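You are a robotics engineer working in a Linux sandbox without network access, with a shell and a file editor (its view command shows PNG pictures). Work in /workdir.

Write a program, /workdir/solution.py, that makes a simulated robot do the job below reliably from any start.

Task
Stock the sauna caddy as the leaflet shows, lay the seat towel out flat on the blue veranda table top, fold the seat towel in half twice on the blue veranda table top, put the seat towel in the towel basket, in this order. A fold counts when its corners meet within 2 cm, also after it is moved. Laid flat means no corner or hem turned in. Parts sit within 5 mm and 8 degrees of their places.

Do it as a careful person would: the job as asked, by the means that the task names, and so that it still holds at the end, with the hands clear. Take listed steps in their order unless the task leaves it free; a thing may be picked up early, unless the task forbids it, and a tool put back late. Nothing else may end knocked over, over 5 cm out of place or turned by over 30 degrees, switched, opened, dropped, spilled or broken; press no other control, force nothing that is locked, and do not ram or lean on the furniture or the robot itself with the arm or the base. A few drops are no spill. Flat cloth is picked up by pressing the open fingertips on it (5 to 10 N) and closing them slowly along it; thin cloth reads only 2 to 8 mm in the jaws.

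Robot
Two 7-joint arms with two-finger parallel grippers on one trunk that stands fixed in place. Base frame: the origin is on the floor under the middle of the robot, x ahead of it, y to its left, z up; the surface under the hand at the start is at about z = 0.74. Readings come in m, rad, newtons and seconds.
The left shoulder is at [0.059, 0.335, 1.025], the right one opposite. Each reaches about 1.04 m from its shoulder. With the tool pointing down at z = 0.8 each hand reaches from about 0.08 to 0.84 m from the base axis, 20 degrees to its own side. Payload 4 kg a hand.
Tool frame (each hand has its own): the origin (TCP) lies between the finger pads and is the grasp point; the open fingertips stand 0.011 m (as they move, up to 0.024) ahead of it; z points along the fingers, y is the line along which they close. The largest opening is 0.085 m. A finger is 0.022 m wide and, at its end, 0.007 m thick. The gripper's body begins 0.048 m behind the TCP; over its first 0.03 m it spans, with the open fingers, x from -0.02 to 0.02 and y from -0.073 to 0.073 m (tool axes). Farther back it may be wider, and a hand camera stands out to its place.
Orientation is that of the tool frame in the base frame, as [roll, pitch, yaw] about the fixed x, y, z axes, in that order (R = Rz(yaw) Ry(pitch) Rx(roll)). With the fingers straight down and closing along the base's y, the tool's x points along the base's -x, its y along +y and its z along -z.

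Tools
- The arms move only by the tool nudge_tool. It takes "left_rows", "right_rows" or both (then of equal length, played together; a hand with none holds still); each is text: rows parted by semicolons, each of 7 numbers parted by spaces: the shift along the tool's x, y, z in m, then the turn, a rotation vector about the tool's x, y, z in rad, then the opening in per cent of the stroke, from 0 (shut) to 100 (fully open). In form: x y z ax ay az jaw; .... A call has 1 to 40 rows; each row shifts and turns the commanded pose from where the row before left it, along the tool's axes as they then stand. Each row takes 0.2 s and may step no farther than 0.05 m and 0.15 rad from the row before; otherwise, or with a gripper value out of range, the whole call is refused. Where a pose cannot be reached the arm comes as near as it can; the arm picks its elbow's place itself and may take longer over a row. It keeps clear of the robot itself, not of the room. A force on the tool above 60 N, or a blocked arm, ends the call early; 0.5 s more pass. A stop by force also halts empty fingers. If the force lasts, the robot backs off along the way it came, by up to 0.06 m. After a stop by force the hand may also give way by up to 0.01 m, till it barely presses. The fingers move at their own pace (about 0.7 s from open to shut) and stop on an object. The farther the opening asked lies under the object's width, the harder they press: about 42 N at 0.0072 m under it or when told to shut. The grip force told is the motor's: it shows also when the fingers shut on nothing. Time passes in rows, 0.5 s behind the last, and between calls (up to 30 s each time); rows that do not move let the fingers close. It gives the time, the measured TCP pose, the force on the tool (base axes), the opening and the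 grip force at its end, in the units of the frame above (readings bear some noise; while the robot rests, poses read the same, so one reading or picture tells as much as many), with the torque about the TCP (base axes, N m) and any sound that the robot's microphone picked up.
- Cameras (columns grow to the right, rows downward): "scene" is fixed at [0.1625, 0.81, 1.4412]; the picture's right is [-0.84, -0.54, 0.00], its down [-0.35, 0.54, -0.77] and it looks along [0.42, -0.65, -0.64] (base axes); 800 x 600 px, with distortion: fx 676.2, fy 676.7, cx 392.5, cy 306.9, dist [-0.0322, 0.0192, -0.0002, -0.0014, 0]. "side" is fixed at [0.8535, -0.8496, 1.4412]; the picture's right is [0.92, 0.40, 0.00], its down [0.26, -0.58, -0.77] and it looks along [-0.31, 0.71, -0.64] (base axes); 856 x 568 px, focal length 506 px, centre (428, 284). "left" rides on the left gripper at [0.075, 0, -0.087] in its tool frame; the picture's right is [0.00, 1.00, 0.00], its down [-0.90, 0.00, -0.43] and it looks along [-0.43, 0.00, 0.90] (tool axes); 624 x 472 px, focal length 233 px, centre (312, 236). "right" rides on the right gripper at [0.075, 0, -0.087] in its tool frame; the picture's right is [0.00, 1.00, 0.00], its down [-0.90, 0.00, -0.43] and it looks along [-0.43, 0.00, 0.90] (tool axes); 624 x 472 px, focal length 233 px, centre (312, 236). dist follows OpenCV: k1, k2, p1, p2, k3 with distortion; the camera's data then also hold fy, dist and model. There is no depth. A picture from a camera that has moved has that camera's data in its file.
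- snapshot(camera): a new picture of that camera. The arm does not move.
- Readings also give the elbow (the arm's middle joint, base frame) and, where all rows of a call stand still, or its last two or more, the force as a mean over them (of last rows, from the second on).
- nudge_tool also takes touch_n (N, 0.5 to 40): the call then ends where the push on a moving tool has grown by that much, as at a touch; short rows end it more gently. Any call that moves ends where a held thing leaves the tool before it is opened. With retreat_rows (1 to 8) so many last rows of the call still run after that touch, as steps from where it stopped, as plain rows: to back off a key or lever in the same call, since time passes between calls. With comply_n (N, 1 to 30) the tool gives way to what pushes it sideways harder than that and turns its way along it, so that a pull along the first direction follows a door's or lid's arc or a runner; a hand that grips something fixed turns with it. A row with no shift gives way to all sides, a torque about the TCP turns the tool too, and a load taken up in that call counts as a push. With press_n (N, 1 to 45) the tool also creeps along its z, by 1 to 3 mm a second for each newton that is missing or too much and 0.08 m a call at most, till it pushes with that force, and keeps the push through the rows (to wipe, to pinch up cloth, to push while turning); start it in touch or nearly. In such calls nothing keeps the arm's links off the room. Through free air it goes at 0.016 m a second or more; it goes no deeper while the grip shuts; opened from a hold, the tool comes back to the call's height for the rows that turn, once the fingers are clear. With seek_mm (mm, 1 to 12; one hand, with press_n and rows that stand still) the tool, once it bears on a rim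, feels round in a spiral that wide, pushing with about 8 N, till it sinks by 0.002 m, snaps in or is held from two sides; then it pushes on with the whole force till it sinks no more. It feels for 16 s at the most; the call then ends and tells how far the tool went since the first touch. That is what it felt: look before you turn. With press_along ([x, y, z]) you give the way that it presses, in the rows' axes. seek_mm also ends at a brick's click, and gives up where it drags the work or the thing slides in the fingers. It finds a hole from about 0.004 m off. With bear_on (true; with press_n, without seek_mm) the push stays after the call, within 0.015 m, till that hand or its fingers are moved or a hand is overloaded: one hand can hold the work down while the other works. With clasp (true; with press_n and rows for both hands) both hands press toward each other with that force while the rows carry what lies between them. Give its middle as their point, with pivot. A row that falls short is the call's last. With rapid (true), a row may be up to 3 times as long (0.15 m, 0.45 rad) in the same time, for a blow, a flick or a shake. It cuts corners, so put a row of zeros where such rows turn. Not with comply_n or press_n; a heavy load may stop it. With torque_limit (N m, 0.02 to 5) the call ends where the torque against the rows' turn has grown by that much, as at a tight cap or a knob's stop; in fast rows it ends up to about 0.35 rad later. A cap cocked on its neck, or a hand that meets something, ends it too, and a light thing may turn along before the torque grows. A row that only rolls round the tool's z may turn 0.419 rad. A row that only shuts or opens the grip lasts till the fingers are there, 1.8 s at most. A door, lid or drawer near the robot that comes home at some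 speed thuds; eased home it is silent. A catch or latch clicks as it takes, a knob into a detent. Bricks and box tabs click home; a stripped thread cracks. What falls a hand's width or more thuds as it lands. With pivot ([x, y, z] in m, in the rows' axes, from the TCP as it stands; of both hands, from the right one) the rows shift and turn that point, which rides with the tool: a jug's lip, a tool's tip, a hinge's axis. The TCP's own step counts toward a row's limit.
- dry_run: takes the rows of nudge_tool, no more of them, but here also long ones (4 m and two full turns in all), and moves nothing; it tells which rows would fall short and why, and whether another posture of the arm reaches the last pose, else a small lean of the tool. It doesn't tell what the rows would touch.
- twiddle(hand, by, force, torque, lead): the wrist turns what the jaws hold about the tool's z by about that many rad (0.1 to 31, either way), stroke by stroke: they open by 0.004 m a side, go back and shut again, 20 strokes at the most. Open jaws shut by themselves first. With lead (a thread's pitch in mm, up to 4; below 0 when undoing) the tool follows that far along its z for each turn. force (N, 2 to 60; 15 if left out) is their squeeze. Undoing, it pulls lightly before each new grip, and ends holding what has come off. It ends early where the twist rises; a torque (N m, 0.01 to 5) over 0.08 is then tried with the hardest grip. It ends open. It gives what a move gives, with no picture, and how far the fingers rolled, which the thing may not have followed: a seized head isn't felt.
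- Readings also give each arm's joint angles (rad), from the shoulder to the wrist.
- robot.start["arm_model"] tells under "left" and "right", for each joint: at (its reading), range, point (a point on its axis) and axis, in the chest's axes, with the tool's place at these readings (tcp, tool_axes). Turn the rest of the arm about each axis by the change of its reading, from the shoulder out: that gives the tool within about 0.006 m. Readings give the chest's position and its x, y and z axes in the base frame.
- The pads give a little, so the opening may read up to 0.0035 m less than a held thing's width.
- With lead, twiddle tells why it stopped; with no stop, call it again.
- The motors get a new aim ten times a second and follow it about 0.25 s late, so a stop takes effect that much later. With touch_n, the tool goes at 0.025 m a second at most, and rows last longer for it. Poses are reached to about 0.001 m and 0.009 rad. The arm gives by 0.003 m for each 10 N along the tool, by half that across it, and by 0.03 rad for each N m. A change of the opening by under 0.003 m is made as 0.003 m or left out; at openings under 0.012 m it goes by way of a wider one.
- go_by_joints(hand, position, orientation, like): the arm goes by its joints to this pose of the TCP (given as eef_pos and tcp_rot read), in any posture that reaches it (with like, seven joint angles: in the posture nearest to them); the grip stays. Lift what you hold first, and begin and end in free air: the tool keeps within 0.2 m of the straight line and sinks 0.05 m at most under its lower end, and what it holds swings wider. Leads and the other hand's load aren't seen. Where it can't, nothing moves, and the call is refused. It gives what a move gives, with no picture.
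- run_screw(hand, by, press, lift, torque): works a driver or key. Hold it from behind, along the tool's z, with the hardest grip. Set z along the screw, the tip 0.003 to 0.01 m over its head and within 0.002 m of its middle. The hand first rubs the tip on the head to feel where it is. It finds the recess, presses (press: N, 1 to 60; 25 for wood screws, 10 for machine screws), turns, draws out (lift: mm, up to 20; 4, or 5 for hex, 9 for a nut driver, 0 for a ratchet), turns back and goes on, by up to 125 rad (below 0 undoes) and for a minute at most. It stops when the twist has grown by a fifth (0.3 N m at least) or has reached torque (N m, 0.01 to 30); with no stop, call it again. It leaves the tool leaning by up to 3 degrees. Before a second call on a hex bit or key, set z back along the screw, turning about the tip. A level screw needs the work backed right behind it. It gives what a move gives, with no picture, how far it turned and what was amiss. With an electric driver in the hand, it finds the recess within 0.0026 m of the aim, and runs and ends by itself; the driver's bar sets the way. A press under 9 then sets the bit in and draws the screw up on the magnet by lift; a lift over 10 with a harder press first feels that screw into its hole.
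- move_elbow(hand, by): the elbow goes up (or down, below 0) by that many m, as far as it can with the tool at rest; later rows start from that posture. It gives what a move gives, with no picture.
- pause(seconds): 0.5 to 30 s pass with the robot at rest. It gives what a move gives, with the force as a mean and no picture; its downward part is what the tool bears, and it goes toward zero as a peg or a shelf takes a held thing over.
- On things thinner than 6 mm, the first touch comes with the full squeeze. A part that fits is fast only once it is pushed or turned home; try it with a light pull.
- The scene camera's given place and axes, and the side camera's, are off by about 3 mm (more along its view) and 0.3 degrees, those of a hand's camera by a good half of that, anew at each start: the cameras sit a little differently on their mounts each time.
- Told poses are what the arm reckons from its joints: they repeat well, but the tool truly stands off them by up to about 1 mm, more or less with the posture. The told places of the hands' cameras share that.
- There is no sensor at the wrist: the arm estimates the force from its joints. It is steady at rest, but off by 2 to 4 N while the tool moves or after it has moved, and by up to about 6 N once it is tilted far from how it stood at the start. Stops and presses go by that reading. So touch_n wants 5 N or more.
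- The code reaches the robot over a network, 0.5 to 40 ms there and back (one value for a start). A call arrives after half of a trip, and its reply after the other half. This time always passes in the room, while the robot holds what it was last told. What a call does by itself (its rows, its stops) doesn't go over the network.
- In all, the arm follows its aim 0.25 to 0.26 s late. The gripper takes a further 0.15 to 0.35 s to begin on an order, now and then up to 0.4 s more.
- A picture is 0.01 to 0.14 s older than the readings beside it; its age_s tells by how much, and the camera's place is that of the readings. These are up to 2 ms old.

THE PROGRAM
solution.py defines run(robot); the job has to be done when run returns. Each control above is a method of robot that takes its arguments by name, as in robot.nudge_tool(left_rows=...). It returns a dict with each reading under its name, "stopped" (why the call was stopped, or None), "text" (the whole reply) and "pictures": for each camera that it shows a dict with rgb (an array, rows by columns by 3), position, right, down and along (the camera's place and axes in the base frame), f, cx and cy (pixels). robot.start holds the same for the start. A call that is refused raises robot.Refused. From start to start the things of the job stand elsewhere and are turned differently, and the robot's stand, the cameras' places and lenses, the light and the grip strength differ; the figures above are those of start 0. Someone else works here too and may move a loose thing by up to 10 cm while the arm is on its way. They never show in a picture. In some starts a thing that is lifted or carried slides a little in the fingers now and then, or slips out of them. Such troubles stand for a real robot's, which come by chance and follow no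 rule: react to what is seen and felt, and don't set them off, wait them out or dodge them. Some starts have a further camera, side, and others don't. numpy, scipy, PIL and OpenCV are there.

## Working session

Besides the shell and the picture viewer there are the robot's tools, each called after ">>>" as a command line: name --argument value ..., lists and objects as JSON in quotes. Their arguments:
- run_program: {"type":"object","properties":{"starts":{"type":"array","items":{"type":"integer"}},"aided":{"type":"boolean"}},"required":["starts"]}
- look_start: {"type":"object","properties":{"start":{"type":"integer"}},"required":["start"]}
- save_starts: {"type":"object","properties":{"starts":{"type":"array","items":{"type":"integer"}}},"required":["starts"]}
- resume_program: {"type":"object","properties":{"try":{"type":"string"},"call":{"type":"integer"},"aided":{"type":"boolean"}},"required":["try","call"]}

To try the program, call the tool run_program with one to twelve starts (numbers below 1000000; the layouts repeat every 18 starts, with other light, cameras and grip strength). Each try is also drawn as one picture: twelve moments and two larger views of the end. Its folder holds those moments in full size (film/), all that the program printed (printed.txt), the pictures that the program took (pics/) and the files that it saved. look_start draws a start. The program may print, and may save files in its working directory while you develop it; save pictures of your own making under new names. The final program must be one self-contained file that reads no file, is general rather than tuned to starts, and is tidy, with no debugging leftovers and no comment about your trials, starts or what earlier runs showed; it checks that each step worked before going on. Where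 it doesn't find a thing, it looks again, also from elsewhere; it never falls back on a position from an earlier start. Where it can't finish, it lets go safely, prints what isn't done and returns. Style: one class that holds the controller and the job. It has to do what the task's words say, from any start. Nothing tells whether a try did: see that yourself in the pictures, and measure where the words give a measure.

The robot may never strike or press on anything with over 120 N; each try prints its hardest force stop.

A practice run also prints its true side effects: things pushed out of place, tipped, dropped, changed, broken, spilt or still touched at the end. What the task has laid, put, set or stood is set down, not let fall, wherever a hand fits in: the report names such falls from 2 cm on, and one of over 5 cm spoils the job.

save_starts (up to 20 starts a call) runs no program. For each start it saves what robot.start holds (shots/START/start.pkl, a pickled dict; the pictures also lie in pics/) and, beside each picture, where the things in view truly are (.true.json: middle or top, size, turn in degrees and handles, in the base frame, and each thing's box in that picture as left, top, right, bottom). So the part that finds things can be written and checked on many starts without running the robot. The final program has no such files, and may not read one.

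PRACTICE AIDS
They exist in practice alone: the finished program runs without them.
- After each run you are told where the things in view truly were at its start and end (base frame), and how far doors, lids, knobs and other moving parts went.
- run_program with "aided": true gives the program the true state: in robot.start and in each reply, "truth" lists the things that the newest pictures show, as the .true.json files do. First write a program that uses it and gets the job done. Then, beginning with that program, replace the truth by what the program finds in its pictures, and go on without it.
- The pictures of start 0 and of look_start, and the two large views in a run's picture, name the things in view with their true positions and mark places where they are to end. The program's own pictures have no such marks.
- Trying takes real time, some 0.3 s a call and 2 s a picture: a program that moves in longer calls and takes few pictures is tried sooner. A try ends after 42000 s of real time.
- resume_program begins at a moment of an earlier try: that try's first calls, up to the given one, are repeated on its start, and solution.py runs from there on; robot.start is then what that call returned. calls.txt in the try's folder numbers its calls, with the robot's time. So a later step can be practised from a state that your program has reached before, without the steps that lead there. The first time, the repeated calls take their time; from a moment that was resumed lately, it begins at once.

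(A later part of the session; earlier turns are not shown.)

View /workdir/v/leaf.png

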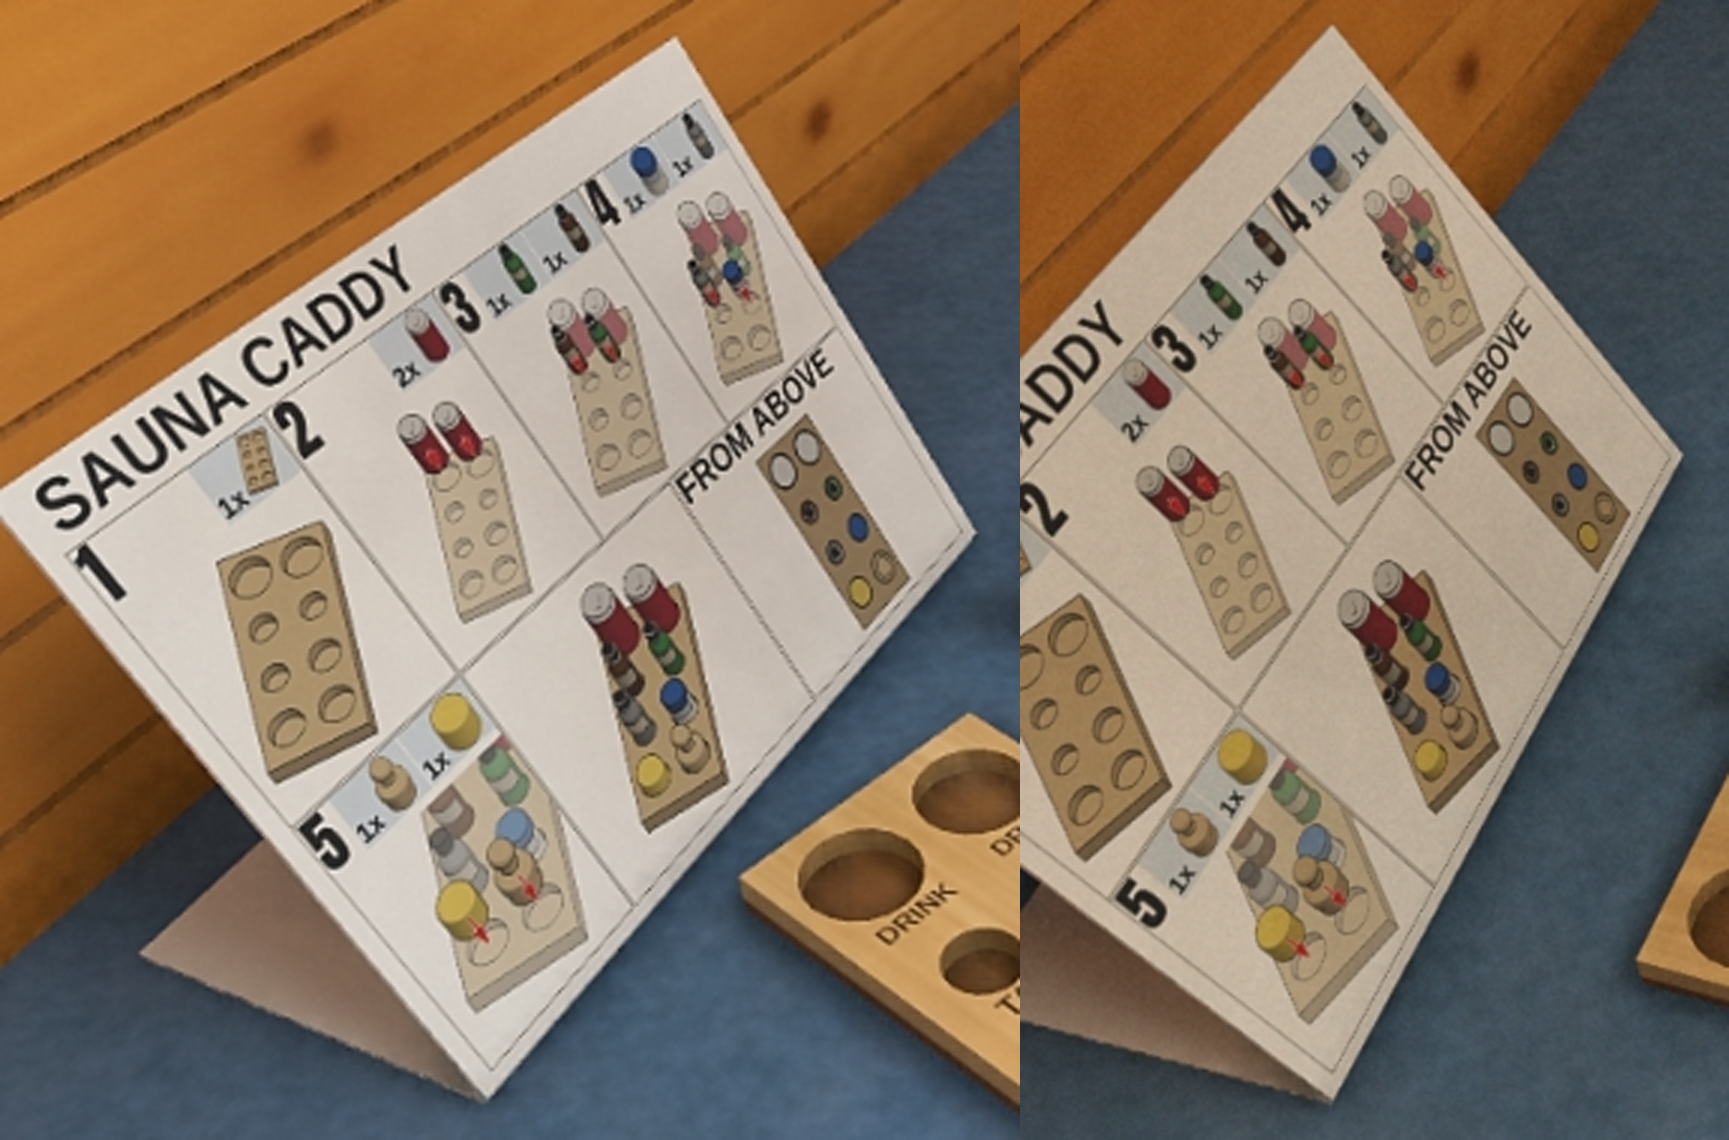

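View /workdir/v/lefts.png

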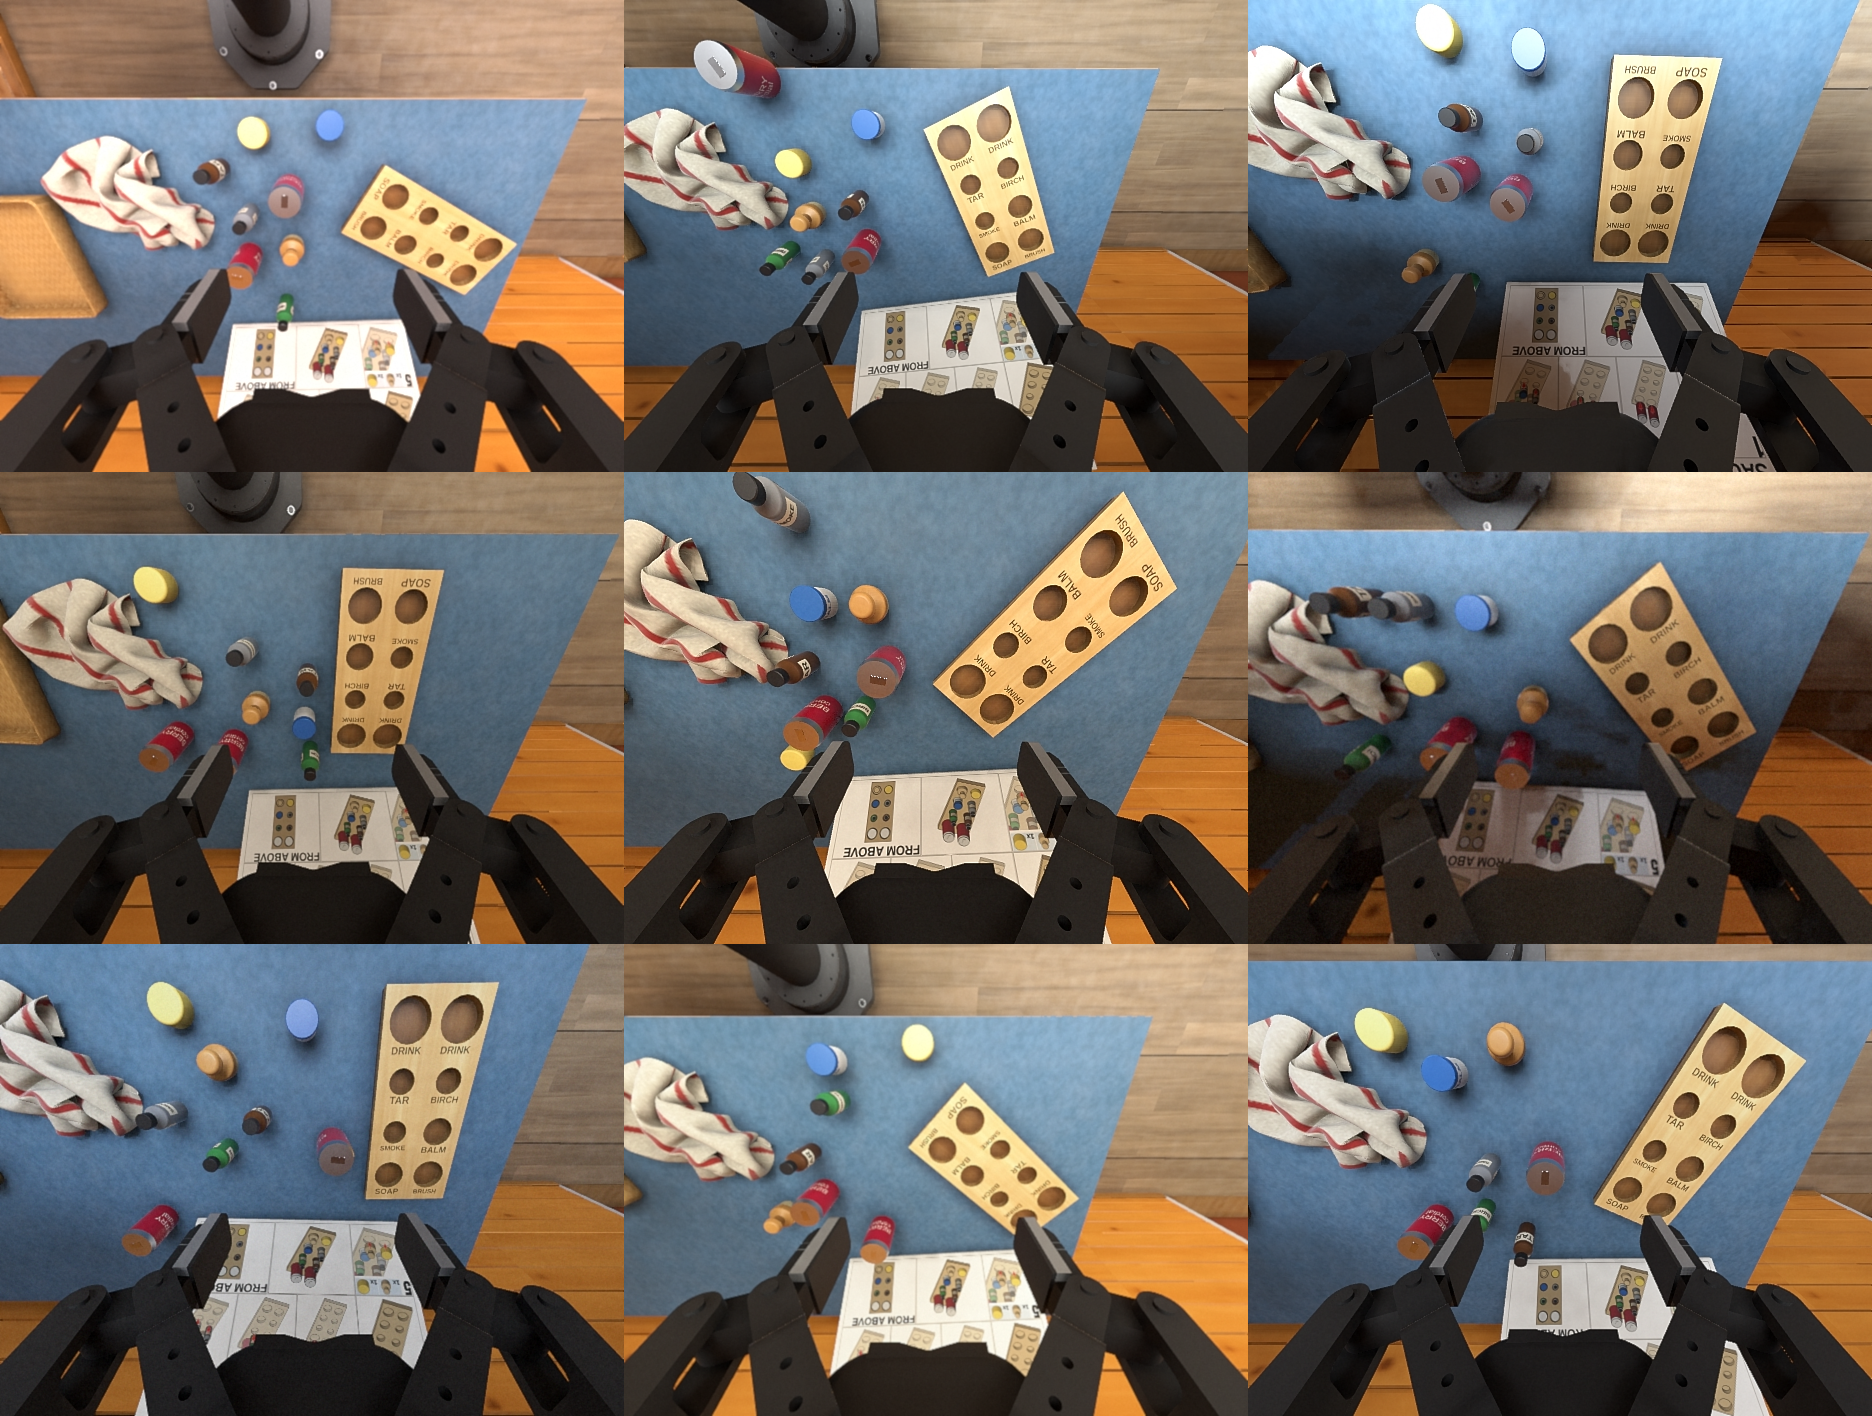

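View /workdir/v/rights.png

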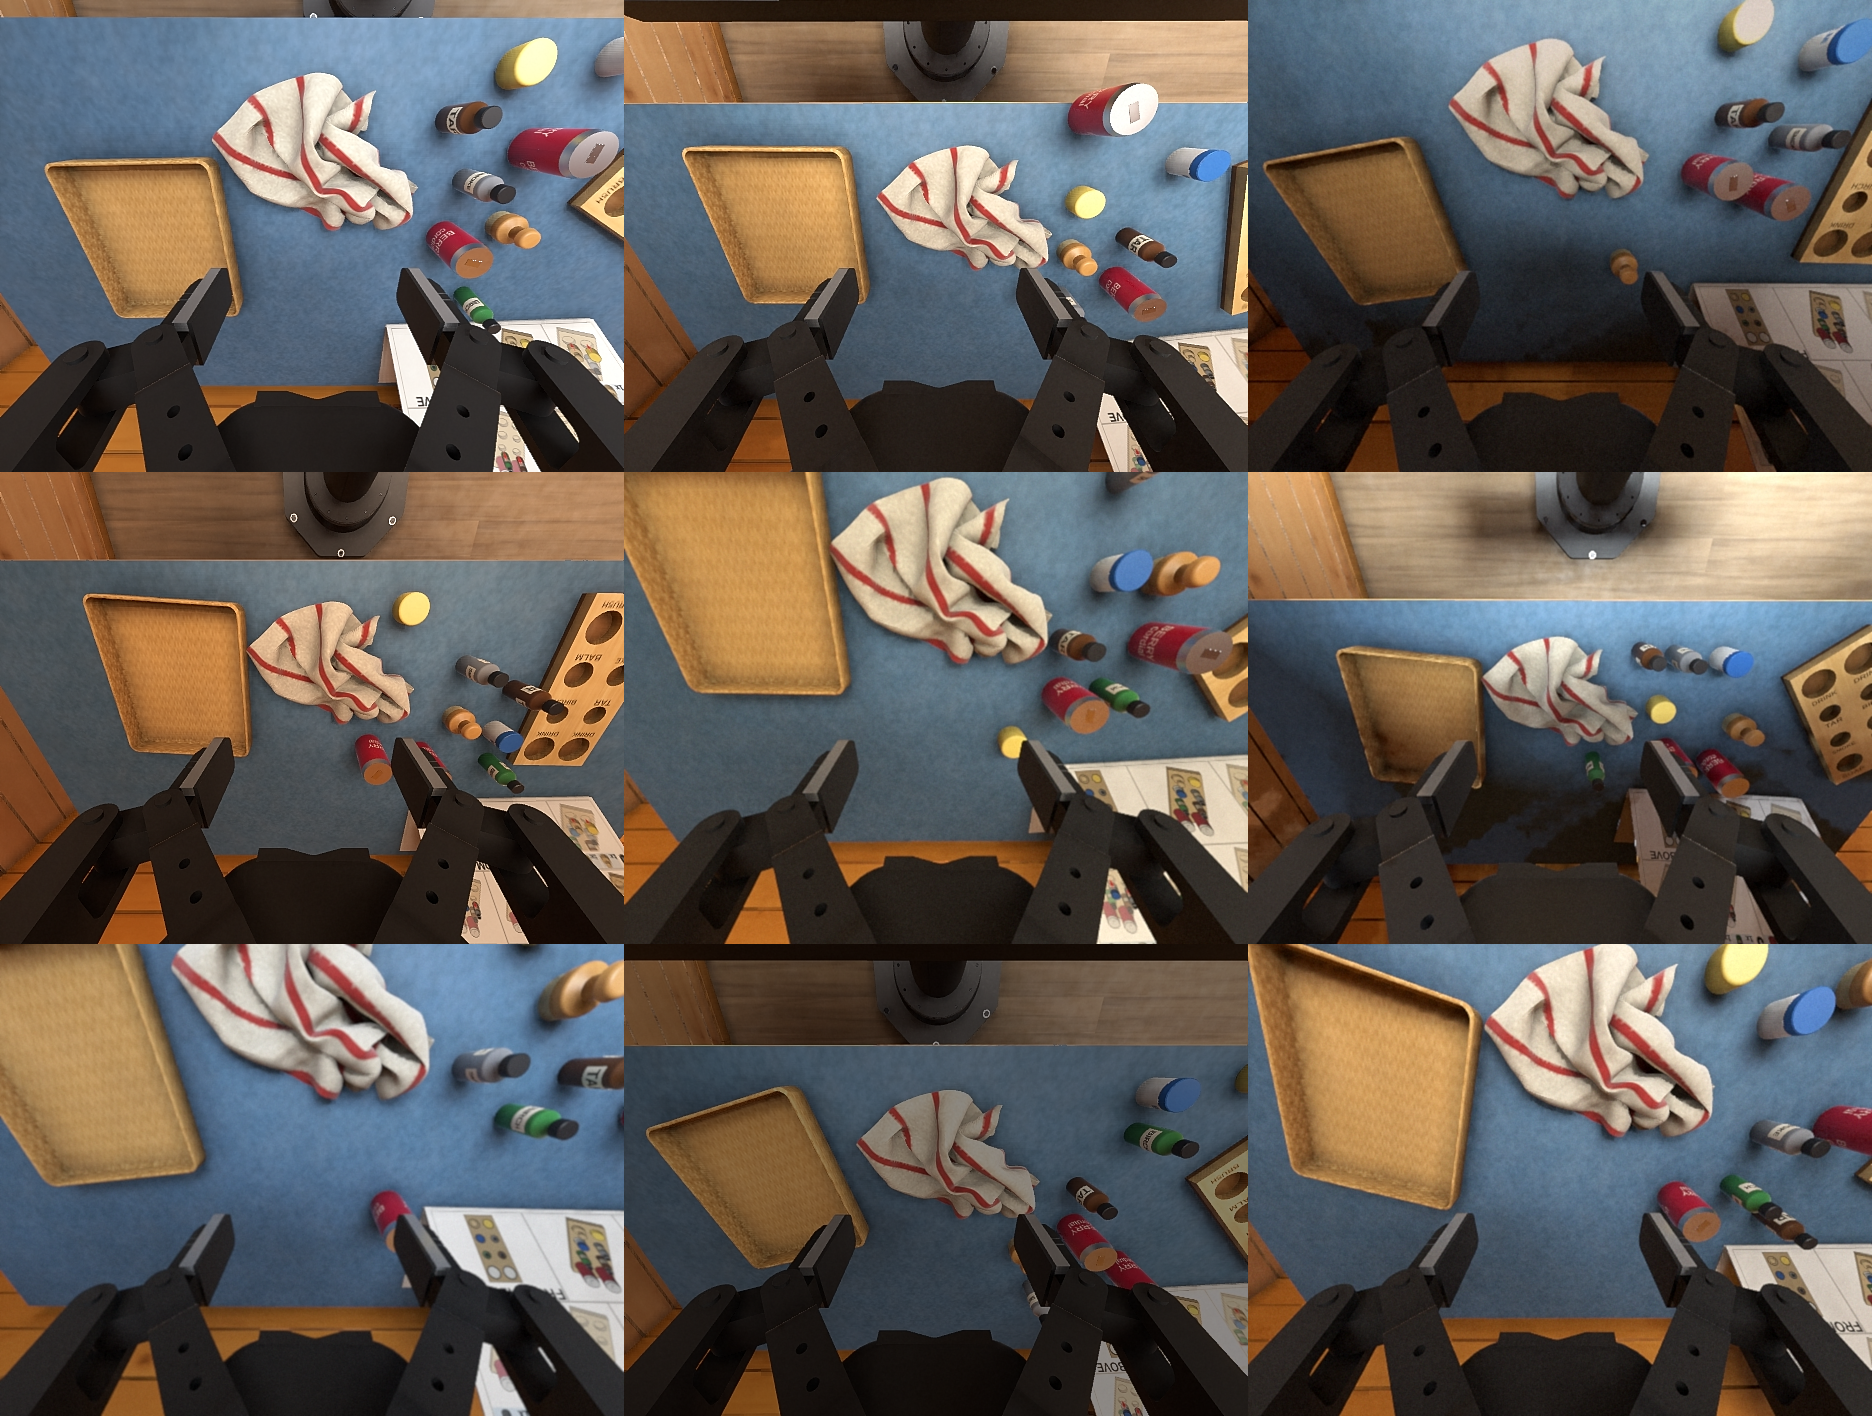

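```bash
cd /workdir; cat > solution.py <<'EOF'
import os, time, json, pickle
import numpy as np
from scipy.spatial.transform import Rotation as Rot

def down(yaw, pitch=0.0):
    base = np.diag([-1.0, 1.0, -1.0])
    return Rot.from_euler('z', yaw).as_matrix() @ Rot.from_euler('y', pitch).as_matrix() @ base

class J:
    def __init__(s, robot):
        s.r = robot; s.st = robot.start; s.jaw = {'left': 100, 'right': 100}
    def pose(s, h):
        return np.array(s.st[h+'_eef_pos']), Rot.from_euler('xyz', s.st[h+'_tcp_rot']).as_matrix()
    def rows(s, h, p1, R1, n):
        p0, R0 = s.pose(h)
        w = Rot.from_matrix(R0.T @ R1).as_rotvec()
        out = []; R = R0
        for i in range(n):
            d = R.T @ (p1 - p0) / n
            out.append(' '.join(f'{v:.5f}' for v in [*d, *(w / n)]) + f' {s.jaw[h]:.1f}')
            R = R @ Rot.from_rotvec(w / n).as_matrix()
        return '; '.join(out)
    def go(s, h, p, R=None, step=0.04, **kw):
        p = np.array(p, float); p0, R0 = s.pose(h)
        R = R0 if R is None else R
        n = int(max(1, np.ceil(np.linalg.norm(p - p0) / step), np.ceil(Rot.from_matrix(R0.T @ R).magnitude() / 0.13)))
        t = time.time()
        s.st = s.r.nudge_tool(**{h + '_rows': s.rows(h, p, R, min(n, 40))}, **kw)
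        q, Q = s.pose(h)
        print(h, 'to', p, 'n', n, 'err', np.round(q - p, 4), round(Rot.from_matrix(Q.T @ R).magnitude(), 4), 'F', s.st[h+'_ft_force'], 'w', s.st[h+'_gripper_width'], s.st['stopped'], 't', s.st['t'], 'real', round(time.time() - t, 2), list(s.st['pictures']))
    def snap(s, c):
        t = time.time()
        r = s.r.snapshot(camera=c)
        print('snap', c, round(time.time() - t, 2), r['t'] if 't' in r else None, list(r))
        return r

def run(robot):
    print(os.getcwd(), os.listdir('.'), os.path.exists('/workdir/dev'))
    print([a for a in dir(robot) if not a.startswith('_')])
    j = J(robot)
    T = robot.start['truth']
    print(type(T), T)
    j.go('left', [0.62, 0.397, 0.97], down(0))
    print(j.st['text'])
    j.snap('left')
    j.go('left', [0.62, 0.397, 0.97], down(0))
    j.go('left', [0.62, 0.397, 0.93], down(np.pi / 2))
    j.snap('left')
    j.go('left', [0.62, 0.397, 0.93], down(0))
    j.go('left', [0.62, 0.397, 0.93], down(-np.pi / 2))
    j.snap('left')
    j.go('left', [0.58, 0.15, 0.95], down(0))
    j.snap('left')
    j.go('left', [0.5, 0.35, 1.05], down(0))
    j.go('right', [0.55, -0.115, 0.92], down(0))
    r = j.snap('right')
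    print(r['text'])
    print(r.get('truth'))
    j.jaw['right'] = 50
    j.go('right', [0.50, -0.225, 0.85], down(0))
    j.snap('right')
    j.go('right', [0.50, -0.225, 0.80], down(0))
    j.go('right', [0.50, -0.225, 0.745], down(0), touch_n=6)
    print(j.st['text'])
    j.snap('right')
    t = time.time()
    j.st = robot.nudge_tool(right_rows='; '.join(f'0 0 0 0 0 0 {v}' for v in (50, 50, 45, 40, 35, 30, 25, 20, 15, 10, 5, 0, 0, 0)), press_n=7)
    print(j.st['text'], time.time() - t)
    j.jaw['right'] = 0
    j.snap('right')
    j.go('right', [0.50, -0.2, 0.9], down(0))
    j.snap('right'); j.snap('side')
    j.go('right', [0.50, -0.15, 1.3], down(0))
    j.snap('right'); j.snap('side'); r = j.snap('scene')
    print(r.get('truth'))
    print(j.st['text'])
EOF
```

```text
(no output)
```

>>> run_program --starts '[0]' --aided true

```text
start 0: the program ran to its end; ended at 39 s after 27 calls; force stops 0; side effects: seat towel is still touched; picture: runs/002_start0/film.png
truly, at the start (base frame, m): sauna caddy middle [0.624, 0.397, 0.751], turned -97.0 degrees; brown scent bottle middle [0.557, 0.236, 0.785], turned -179.0 degrees; green scent bottle middle [0.739, 0.134, 0.785], turned -42.0 degrees; grey scent bottle middle [0.589, 0.069, 0.785], turned 160.0 degrees; foot balm pot middle [0.453, 0.125, 0.766], turned 87.0 degrees; round yellow soap middle [0.47, -0.024, 0.758], turned 64.0 degrees; round bath brush middle [0.493, 0.202, 0.773], turned 22.0 degrees; berry cordial can middle [0.609, 0.159, 0.786], turned -103.0 degrees; berry cordial can middle [0.716, 0.054, 0.786], turned 119.0 degrees; seat towel middle [0.546, -0.115, 0.759], its own corners [[0.556, -0.01, 0.741], [0.611, -0.158, 0.741], [0.492, -0.231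, 0.742], [0.447, -0.064, 0.756]], 27% lying open; blue veranda table top top [0.72, -0.05, 0.74], turned -90.0 degrees; towel basket top [0.595, -0.42, 0.745], turned -90.0 degrees; towel basket middle [0.595, -0.42, 0.76], turned -90.0 degrees
truly, at the end (base frame, m): sauna caddy middle [0.624, 0.397, 0.751], turned -97.0 degrees; brown scent bottle middle [0.557, 0.236, 0.785], turned -179.0 degrees; green scent bottle middle [0.739, 0.134, 0.785], turned -42.0 degrees; grey scent bottle middle [0.589, 0.069, 0.785], turned 160.0 degrees; foot balm pot middle [0.453, 0.125, 0.766], turned 87.0 degrees; round yellow soap middle [0.47, -0.024, 0.758], turned 64.0 degrees; round bath brush middle [0.493, 0.202, 0.773], turned 22.0 degrees; berry cordial can middle [0.609, 0.159, 0.786], turned -103.0 degrees; berry cordial can middle [0.716, 0.054, 0.786], turned 119.0 degrees; seat towel middle [0.51, -0.149, 1.038], its own corners [[0.519, -0.076, 0.809], [0.569, -0.104, 0.959], [0.486, -0.159, 1.205], [0.487, -0.101, 0.92]], 10% lying open; blue veranda table top top [0.72, -0.05, 0.74], turned -90.0 degrees; towel basket top [0.595, -0.42, 0.745], turned -90.0 degrees
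: [0.74, 0.83]}, {'name': 'green scent bottle', 'centre': [0.739, 0.134, 0.785], 'size': [0.034, 0.034, 0.09], 'yaw': -42.0, 'tilt': 0, 'foot_top_z': [0.74, 0.83]}, {'name': 'grey scent bottle', 'centre': [0.589, 0.069, 0.785], 'size': [0.034, 0.034, 0.09], 'yaw': 160.0, 'tilt': 0, 'foot_top_z': [0.74, 0.83]}, {'name': 'foot balm pot', 'centre': [0.453, 0.125, 0.766], 'size': [0.042, 0.042, 0.052], 'yaw': 87.0, 'tilt': 0, 'foot_top_z': [0.74, 0.792]}, {'name': 'round yellow soap', 'centre': [0.47, -0.024, 0.758], 'size': [0.046, 0.046, 0.036], 'yaw': 64.0, 'tilt': 0, 'foot_top_z': [0.74, 0.776]}, {'name': 'round bath brush', 'centre': [0.493, 0.202, 0.773], 'size': [0.048, 0.048, 0.066], 'yaw': 22.0, 'tilt': 0, 'foot_top_z': [0.74, 0.806]}, {'name': 'berry cordial can', 'centre': [0.609, 0.159, 0.786], 'size': [0.053, 0.053, 0.092], 'yaw': -103.0, 'tilt': 0, 'foot_top_z': [0.74, 0.832]}, {'name': 'berry cordial can', 'centre': [0.716, 0.054, 0.786], 'size': [0.053, 0.053, 0.092], 'yaw': 119.0, 'tilt': 0, 'foot_top_z': [0.74, 0.832]}, {'name': 'seat towel', 'centre': [0.51, -0.149, 1.038], 'corners': [[0.449, -0.189, 0.916], [0.513, -0.229, 0.956], [0.572, -0.106, 0.975], [0.507, -0.073, 0.821]], 'top_z': 1.229, 'own_corners': [[0.519, -0.076, 0.809], [0.569, -0.104, 0.959], [0.486, -0.159, 1.205], [0.487, -0.101, 0.92]], 'lies_open': 0.1}, {'name': 'blue veranda table top', 'top': [0.72, -0.05, 0.74], 'size': [1.39, 0.69], 'yaw': -90.0}, {'name': 'towel basket', 'top': [0.595, -0.42, 0.745], 'size': [0.215, 0.265], 'yaw': -90.0}]
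t: 39.1
left_eef_pos: [0.5004, 0.3484, 1.0489]
left_tcp_rot: [-3.136, -0.004, 3.136]
left_ft_force: [-1.1, 0.8, 0.2]
left_wrist_torque: [-0.22, -0.13, -0.05]
left_gripper_width: 0.0853
left_finger_force: 0.0
left_joint angles: [-0.773, 0.909, -1.724, 1.428, 0.916, 1.778, 2.367]
left_elbow: [0.2861, 0.5679, 1.288]
right_eef_pos: [0.5001, -0.1584, 1.231]
right_tcp_rot: [-3.14, -0.002, 3.14]
right_ft_force: [-0.7, 1.5, -2.5]
right_wrist_torque: [-0.19, -0.11, 0.0]
right_gripper_width: 0.0037
right_finger_force: 18.3
right_joint angles: [0.202, 0.508, -0.456, 0.616, 0.244, 2.053, 2.648]
right_elbow: [0.2591, -0.2951, 1.394]
right hand out of reach, approached as far as the arm can: row 10 (row 10: joint 6 at its end (1 is at the shoulder); short by 0.032 m and 0.0 rad)
right joints allow a turn about the tool's z of: [5.934, -0.349]
chest position: [0.0, -0.0002, 1.0247]
chest axes: [[1.0, 0.0, 0.0], [0.0, 1.0, 0.0], [0.0, 0.0, 1.0]]
```

```bash
cd /workdir; ls -R runs | head -80; cut -c1-600 runs/002_start0/printed.txt | head -120; cat runs/002_start0/calls.txt | cut -c1-200
```

```text
runs:
002_start0

runs/002_start0:
calls.txt
film
film.png
pics
printed.txt
solution.py

runs/002_start0/film:
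00_0s.png
01_7s.png
02_7s.png
03_13s.png
04_18s.png
05_18s.png
06_24s.png
07_24s.png
08_34s.png
09_39s.png
10_39s.png
11_39s.png

runs/002_start0/pics:
000_left.json
000_left.png
000_right.json
000_right.png
000_scene.json
000_scene.png
000_side.json
000_side.png
002_left.json
002_left.png
006_left.json
006_left.png
010_left.json
010_left.png
012_left.json
012_left.png
016_right.json
016_right.png
018_right.json
018_right.png
022_right.json
022_right.png
025_right.json
025_right.png
027_right.json
027_right.png
028_side.json
028_side.png
030_right.json
030_right.png
031_side.json
031_side.png
032_scene.json
032_scene.png
/workdir/runs/002_start0 ['.link', 'solution.py', 'printed.txt', 'pics'] True
['Refused', 'start']
<class 'list'> [{'name': 'sauna caddy', 'centre': [0.624, 0.397, 0.751], 'size': [0.144, 0.32, 0.022], 'yaw': -97.0, 'tilt': 0, 'foot_top_z': [0.74, 0.762]}, {'name': 'brown scent bottle', 'centre': [0.557, 0.236, 0.785], 'size': [0.034, 0.034, 0.09], 'yaw': -179.0, 'tilt': 0, 'foot_top_z': [0.74, 0.83]}, {'name': 'green scent bottle', 'centre': [0.739, 0.134, 0.785], 'size': [0.034, 0.034, 0.09], 'yaw': -42.0, 'tilt': 0, 'foot_top_z': [0.74, 0.83]}, {'name': 'grey scent bottle', 'centre': [0.589, 0.069, 0.785], 'size': [0.034, 0.034, 0.09], 'yaw': 160.0, 'tilt': 0, 'foot_top_z': [0.74, 0.83]}
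left to [0.62  0.397 0.97 ] n 6 err [ 0.     -0.0006  0.001 ] 0.0008 F [-1.3, 0.1, 1.3] w 0.0853 None t 2.5 real 1.84 []
t: 2.5
left_eef_pos: [0.62, 0.3964, 0.971]
left_tcp_rot: [-3.141, 0.0, -3.141]
left_ft_force: [-1.3, 0.1, 1.3]
left_wrist_torque: [-0.02, -0.16, -0.14]
left_gripper_width: 0.0853
left_finger_force: 0.1
left_joint angles: [-0.361, 0.716, -0.496, 1.14, 0.325, 1.36, 3.046]
left_elbow: [0.3141, 0.4321, 1.3439]
right_eef_pos: [0.5087, -0.19, 1.0134]
right_tcp_rot: [3.142, -0.002, 3.141]
right_ft_force: [-0.4, 0.9, 0.0]
right_wrist_torque: [-0.17, -0.12, 0.0]
right_gripper_width: 0.0853
right_finger_force: 0.1
right_joint angles: [-0.23, 0.562, -0.894, 1.419, 0.436, 1.368, 2.466]
right_elbow: [0.2719, -0.388, 1.384]
left joints allow a turn about the tool's z of: [0.175, -6.283]
chest position: [0.0, -0.0002, 1.0247]
chest axes: [[1.0, 0.0, 0.0], [0.0, 1.0, 0.0], [0.0, 0.0, 1.0]]
snap left 0.55 None ['stopped', 'text', 'taken', 'truth', 'pictures']
left to [0.62  0.397 0.97 ] n 1 err [ 0.0002  0.0006 -0.0009] 0.0008 F [-0.4, 0.0, 1.6] w 0.0853 None t 4.0 real 1.08 []
left to [0.62  0.397 0.93 ] n 13 err [0.     0.0007 0.    ] 0.0046 F [-1.6, 1.5, 1.5] w 0.0853 None t 7.1 real 2.16 []
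snap left 0.77 None ['stopped', 'text', 'taken', 'truth', 'pictures']
left to [0.62  0.397 0.93 ] n 13 err [-0.0004 -0.001  -0.0001] 0.0066 F [-1.8, 0.7, 1.0] w 0.0853 None t 10.3 real 2.08 []
left to [0.62  0.397 0.93 ] n 13 err [-0.001   0.0005  0.0003] 0.9882 F [-1.1, 2.0, 1.2] w 0.0853 None t 12.5 real 1.57 []
snap left 0.71 None ['stopped', 'text', 'taken', 'truth', 'pictures']
left to [0.58 0.15 0.95] n 7 err [-0.0007  0.0007  0.0001] 0.0049 F [-1.8, 2.7, 0.0] w 0.0853 None t 15.2 real 1.77 []
snap left 0.45 None ['stopped', 'text', 'taken', 'truth', 'pictures']
left to [0.5  0.35 1.05] n 6 err [ 0.0005 -0.0014 -0.0012] 0.0089 F [-1.3, 2.2, 1.0] w 0.0853 None t 17.7 real 1.86 []
right to [ 0.55  -0.115  0.92 ] n 4 err [0.0004 0.0005 0.0002] 0.0021 F [-1.0, 1.2, -1.5] w 0.0853 None t 19.1 real 1.46 []
snap right 0.5 None ['stopped', 'text', 'taken', 'truth', 'pictures']
taken
[{'name': 'sauna caddy', 'centre': [0.624, 0.397, 0.751], 'size': [0.144, 0.32, 0.022], 'yaw': -97.0, 'tilt': 0, 'foot_top_z': [0.74, 0.762]}, {'name': 'brown scent bottle', 'centre': [0.557, 0.236, 0.785], 'size': [0.034, 0.034, 0.09], 'yaw': -179.0, 'tilt': 0, 'foot_top_z': [0.74, 0.83]}, {'name': 'green scent bottle', 'centre': [0.739, 0.134, 0.785], 'size': [0.034, 0.034, 0.09], 'yaw': -42.0, 'tilt': 0, 'foot_top_z': [0.74, 0.83]}, {'name': 'grey scent bottle', 'centre': [0.589, 0.069, 0.785], 'size': [0.034, 0.034, 0.09], 'yaw': 160.0, 'tilt': 0, 'foot_top_z': [0.74, 0.83]}, {'name': 'foo
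right to [ 0.5   -0.225  0.85 ] n 4 err [-0.0008  0.0004 -0.0007] 0.0053 F [-0.4, 1.0, 0.0] w 0.0428 None t 21.0 real 1.44 []
snap right 0.48 None ['stopped', 'text', 'taken', 'truth', 'pictures']
right to [ 0.5   -0.225  0.8  ] n 2 err [ 0.0003  0.0012 -0.0001] 0.0026 F [-0.7, 0.4, -0.8] w 0.0428 None t 21.9 real 1.07 []
right to [ 0.5   -0.225  0.745] n 2 err [ 0.0006 -0.0005  0.0195] 0.003 F [-0.8, 1.3, 0.7] w 0.0428 stopped in row 2 (right hand): the force on the tool changed by as much as was asked; the commanded pose now lies on the row's line, as far along as the tool got t 24.3 real 6.49 []
t: 24.3
left_eef_pos: [0.5003, 0.3484, 1.0489]
left_tcp_rot: [-3.136, -0.004, 3.136]
left_ft_force: [-1.2, 1.7, 0.3]
left_wrist_torque: [-0.39, -0.14, -0.07]
left_gripper_width: 0.0853
left_finger_force: 0.1
left_joint angles: [-0.773, 0.909, -1.724, 1.428, 0.916, 1.778, 2.367]
left_elbow: [0.2861, 0.5679, 1.288]
right_eef_pos: [0.5006, -0.2255, 0.7645]
right_tcp_rot: [-3.14, 0.002, 3.14]
right_ft_force: [-0.8, 1.3, 0.7]
right_wrist_torque: [-0.37, 0.01, 0.04]
right_gripper_width: 0.0428
right_finger_force: 0.3
right_joint angles: [-0.185, 0.855, -0.654, 1.817, 0.756, 0.737, 2.25]
right_elbow: [0.3679, -0.395, 1.304]
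right joints allow a turn about the tool's z of: [6.283, -1.047]
chest position: [0.0, -0.0002, 1.0247]
chest axes: [[1.0, 0.0, 0.0], [0.0, 1.0, 0.0], [0.0, 0.0, 1.0]]
stopped in row 2 (right hand): the force on the tool changed by as much as was asked; the commanded pose now lies on the row's line, as far along as the tool got
snap right 0.85 None ['stopped', 'text', 'taken', 'truth', 'pictures']
t: 34.5
left_eef_pos: [0.5002, 0.3485, 1.0489]
left_tcp_rot: [-3.136, -0.004, 3.136]
left_ft_force: [-1.2, 1.6, 0.2]
left_mean force: [-1.13, 1.68, 0.25]
left_wrist_torque: [-0.38, -0.14, -0.08]
left_gripper_width: 0.0853
left_finger_force: 0.0
left_joint angles: [-0.773, 0.909, -1.724, 1.428, 0.916, 1.778, 2.367]
left_elbow: [0.2861, 0.5679, 1.288]
right_eef_pos: [0.5013, -0.2256, 0.7662]
right_tcp_rot: [-3.136, 0.001, -3.136]
right_ft_force: [-1.0, 1.1, 7.8]
right_mean force: [-0.88, 0.98, 7.14]
right_wrist_torque: [-0.14, -0.1, -0.06]
right_gripper_width: 0.0037
right_finger_force: 17.8
right_joint angles: [-0.185, 0.855, -0.658, 1.812, 0.754, 0.747, 2.258]
right_elbow: [0.3681, -0.3939, 1.3039]
right joints allow a turn about the tool's z of: [6.283, -1.047]
chest position: [-0.0001, -0.0001, 1.0247]
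chest axes: [[1.0, 0.0, 0.0002], [0.0, 1.0, -0.0001], [-0.0002, 0.0001, 1.0]] 53.554041385650635
snap right 0.91 None ['stopped', 'text', 'taken', 'truth', 'pictures']
right to [ 0.5 -0.2  0.9] n 4 err [-0.0007 -0.0011 -0.0028] 0.0062 F [-0.9, 0.4, -0.4] w 0.0037 None t 35.8 real 7.13 []
snap right 0.61 None ['stopped', 'text', 'taken', 'truth', 'pictures']
snap side 0.93 None ['stopped', 'text', 'taken', 'truth', 'pictures']
right to [ 0.5  -0.15  1.3 ] n 11 err [ 0.0001 -0.0084 -0.069 ] 0.003 F [-0.7, 1.5, -2.5] w 0.0037 None t 39.1 real 16.67 []
snap right 0.54 None ['stopped', 'text', 'taken', 'truth', 'pictures']
snap side 0.79 None ['stopped', 'text', 'taken', 'truth', 'pictures']
snap scene 0.97 None ['stopped', 'text', 'taken', 'truth', 'pictures']
[{'name': 'sauna caddy', 'centre': [0.624, 0.397, 0.751], 'size': [0.144, 0.32, 0.022], 'yaw': -97.0, 'tilt': 0, 'foot_top_z': [0.74, 0.762]}, {'name': 'brown scent bottle', 'centre': [0.557, 0.236, 0.785], 'size': [0.034, 0.034, 0.09], 'yaw': -179.0, 'tilt': 0, 'foot_top_z': [0.74, 0.83]}, {'name': 'green scent bottle', 'centre': [0.739, 0.134, 0.785], 'size': [0.034, 0.034, 0.09], 'yaw': -42.0, 'tilt': 0, 'foot_top_z': [0.74, 0.83]}, {'name': 'grey scent bottle', 'centre': [0.589, 0.069, 0.785], 'size': [0.034, 0.034, 0.09], 'yaw': 160.0, 'tilt': 0, 'foot_top_z': [0.74, 0.83]}, {'name': 'foo
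t: 39.1
left_eef_pos: [0.5004, 0.3484, 1.0489]
left_tcp_rot: [-3.136, -0.004, 3.136]
left_ft_force: [-1.1, 0.8, 0.2]
left_wrist_torque: [-0.22, -0.13, -0.05]
left_gripper_width: 0.0853
left_finger_force: 0.0
left_joint angles: [-0.773, 0.909, -1.724, 1.428, 0.916, 1.778, 2.367]
left_elbow: [0.2861, 0.5679, 1.288]
right_eef_pos: [0.5001, -0.1584, 1.231]
right_tcp_rot: [-3.14, -0.002, 3.14]
right_ft_force: [-0.7, 1.5, -2.5]
right_wrist_torque: [-0.19, -0.11, 0.0]
right_gripper_width: 0.0037
right_finger_force: 18.3
right_joint angles: [0.202, 0.508, -0.456, 0.616, 0.244, 2.053, 2.648]
right_elbow: [0.2591, -0.2951, 1.394]
right hand out of reach, approached as far as the arm can: row 10 (row 10: joint 6 at its end (1 is at the shoulder); short by 0.032 m and 0.0 rad)
right joints allow a turn about the tool's z of: [5.934, -0.349]
chest position: [0.0, -0.0002, 1.0247]
chest axes: [[1.0, 0.0, 0.0], [0.0, 1.0, 0.0], [0.0, 0.0, 1.0]]
1 2.5 s nudge_tool
2 2.5 s snapshot
3 4.0 s nudge_tool
4 7.1 s nudge_tool
5 7.1 s snapshot
6 10.3 s nudge_tool
7 12.5 s nudge_tool
8 12.5 s snapshot
9 15.2 s nudge_tool
10 15.2 s snapshot
11 17.7 s nudge_tool
12 19.1 s nudge_tool
13 19.2 s snapshot
14 21.0 s nudge_tool
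15 21.0 s snapshot
16 21.9 s nudge_tool
17 24.3 s nudge_tool
18 24.3 s snapshot
19 34.5 s nudge_tool
20 34.5 s snapshot
21 35.8 s nudge_tool
22 35.8 s snapshot
23 35.8 s snapshot
24 39.1 s nudge_tool
25 39.1 s snapshot
26 39.2 s snapshot
27 39.2 s snapshot
```

View /workdir/runs/002_start0/film.png

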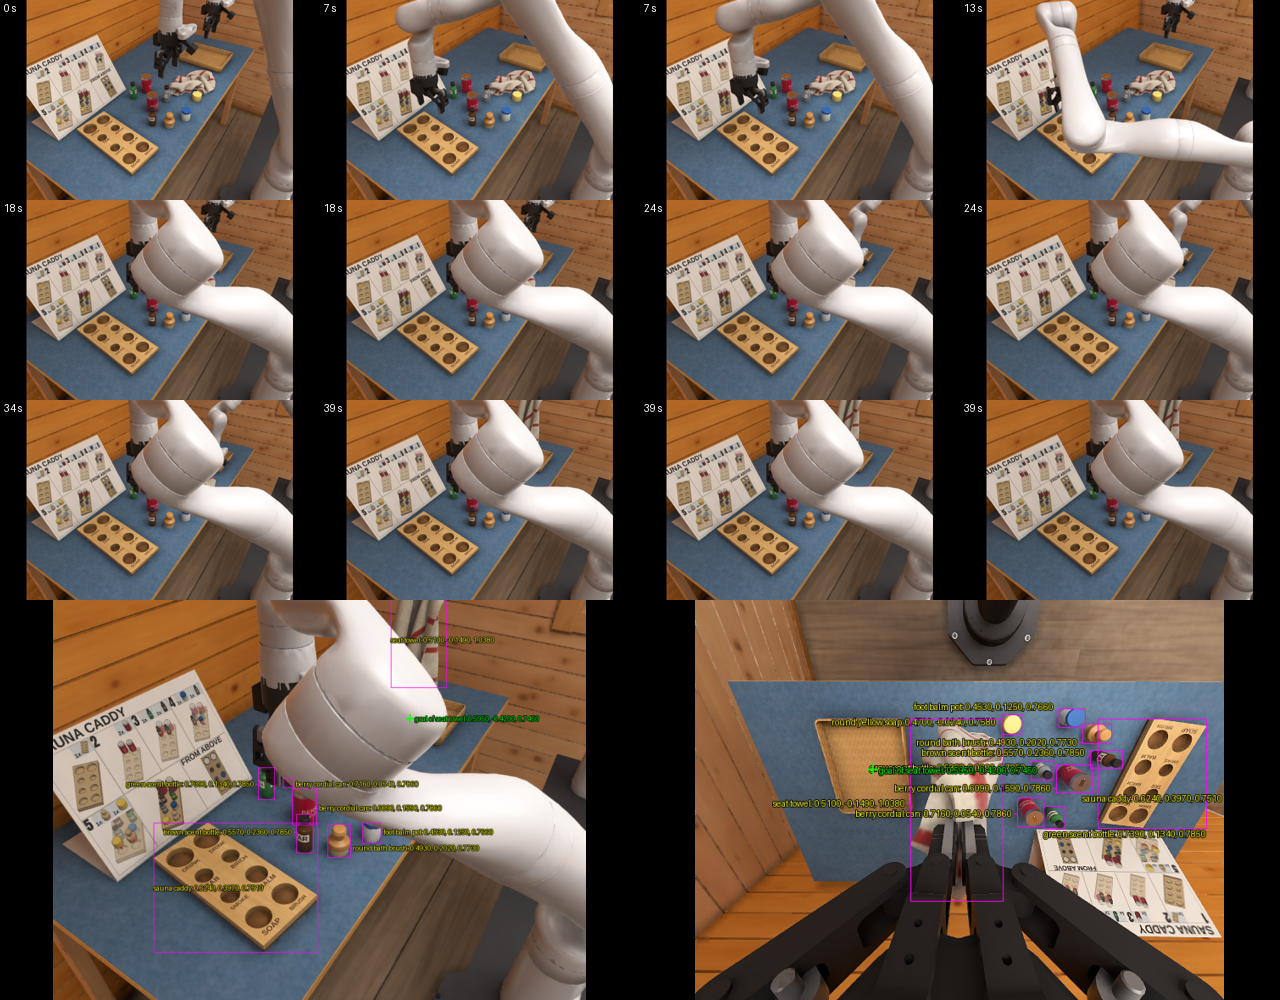

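```bash
cd /workdir; cat > dev/mont.py <<'EOF'
import sys,cv2,numpy as np,os
def mont(files,out,cols=3,w=624,h=472):
    ims=[]
    for f in files:
        im=cv2.imread(f) if isinstance(f,str) else f
        s=min(w/im.shape[1],h/im.shape[0])
        im=cv2.resize(im,None,fx=s,fy=s,interpolation=cv2.INTER_AREA if s<1 else cv2.INTER_CUBIC)
        c=np.zeros((h,w,3),np.uint8); c[:min(h,im.shape[0]),:min(w,im.shape[1])]=im[:h,:w]
        if isinstance(f,str):
            cv2.putText(c,os.path.basename(f)[:-4],(4,14),0,0.5,(0,0,0),3);cv2.putText(c,os.path.basename(f)[:-4],(4,14),0,0.5,(0,255,255),1)
        ims.append(c)
    while len(ims)%cols: ims.append(np.zeros((h,w,3),np.uint8))
    cv2.imwrite(out,np.vstack([np.hstack(ims[i:i+cols]) for i in range(0,len(ims),cols)]))
if __name__=='__main__':
    out,cols,w=sys.argv[1],int(sys.argv[2]),int(sys.argv[3])
    mont(sys.argv[4:],out,cols,w,int(w*472/624))
EOF
cd runs/002_start0/pics; python3 /workdir/dev/mont.py /workdir/v/a.png 3 624 002_left.png 006_left.png 012_left.png 016_right.png 018_right.png 022_right.png 025_right.png 027_right.png 031_side.png
```

```text
(no output)
```

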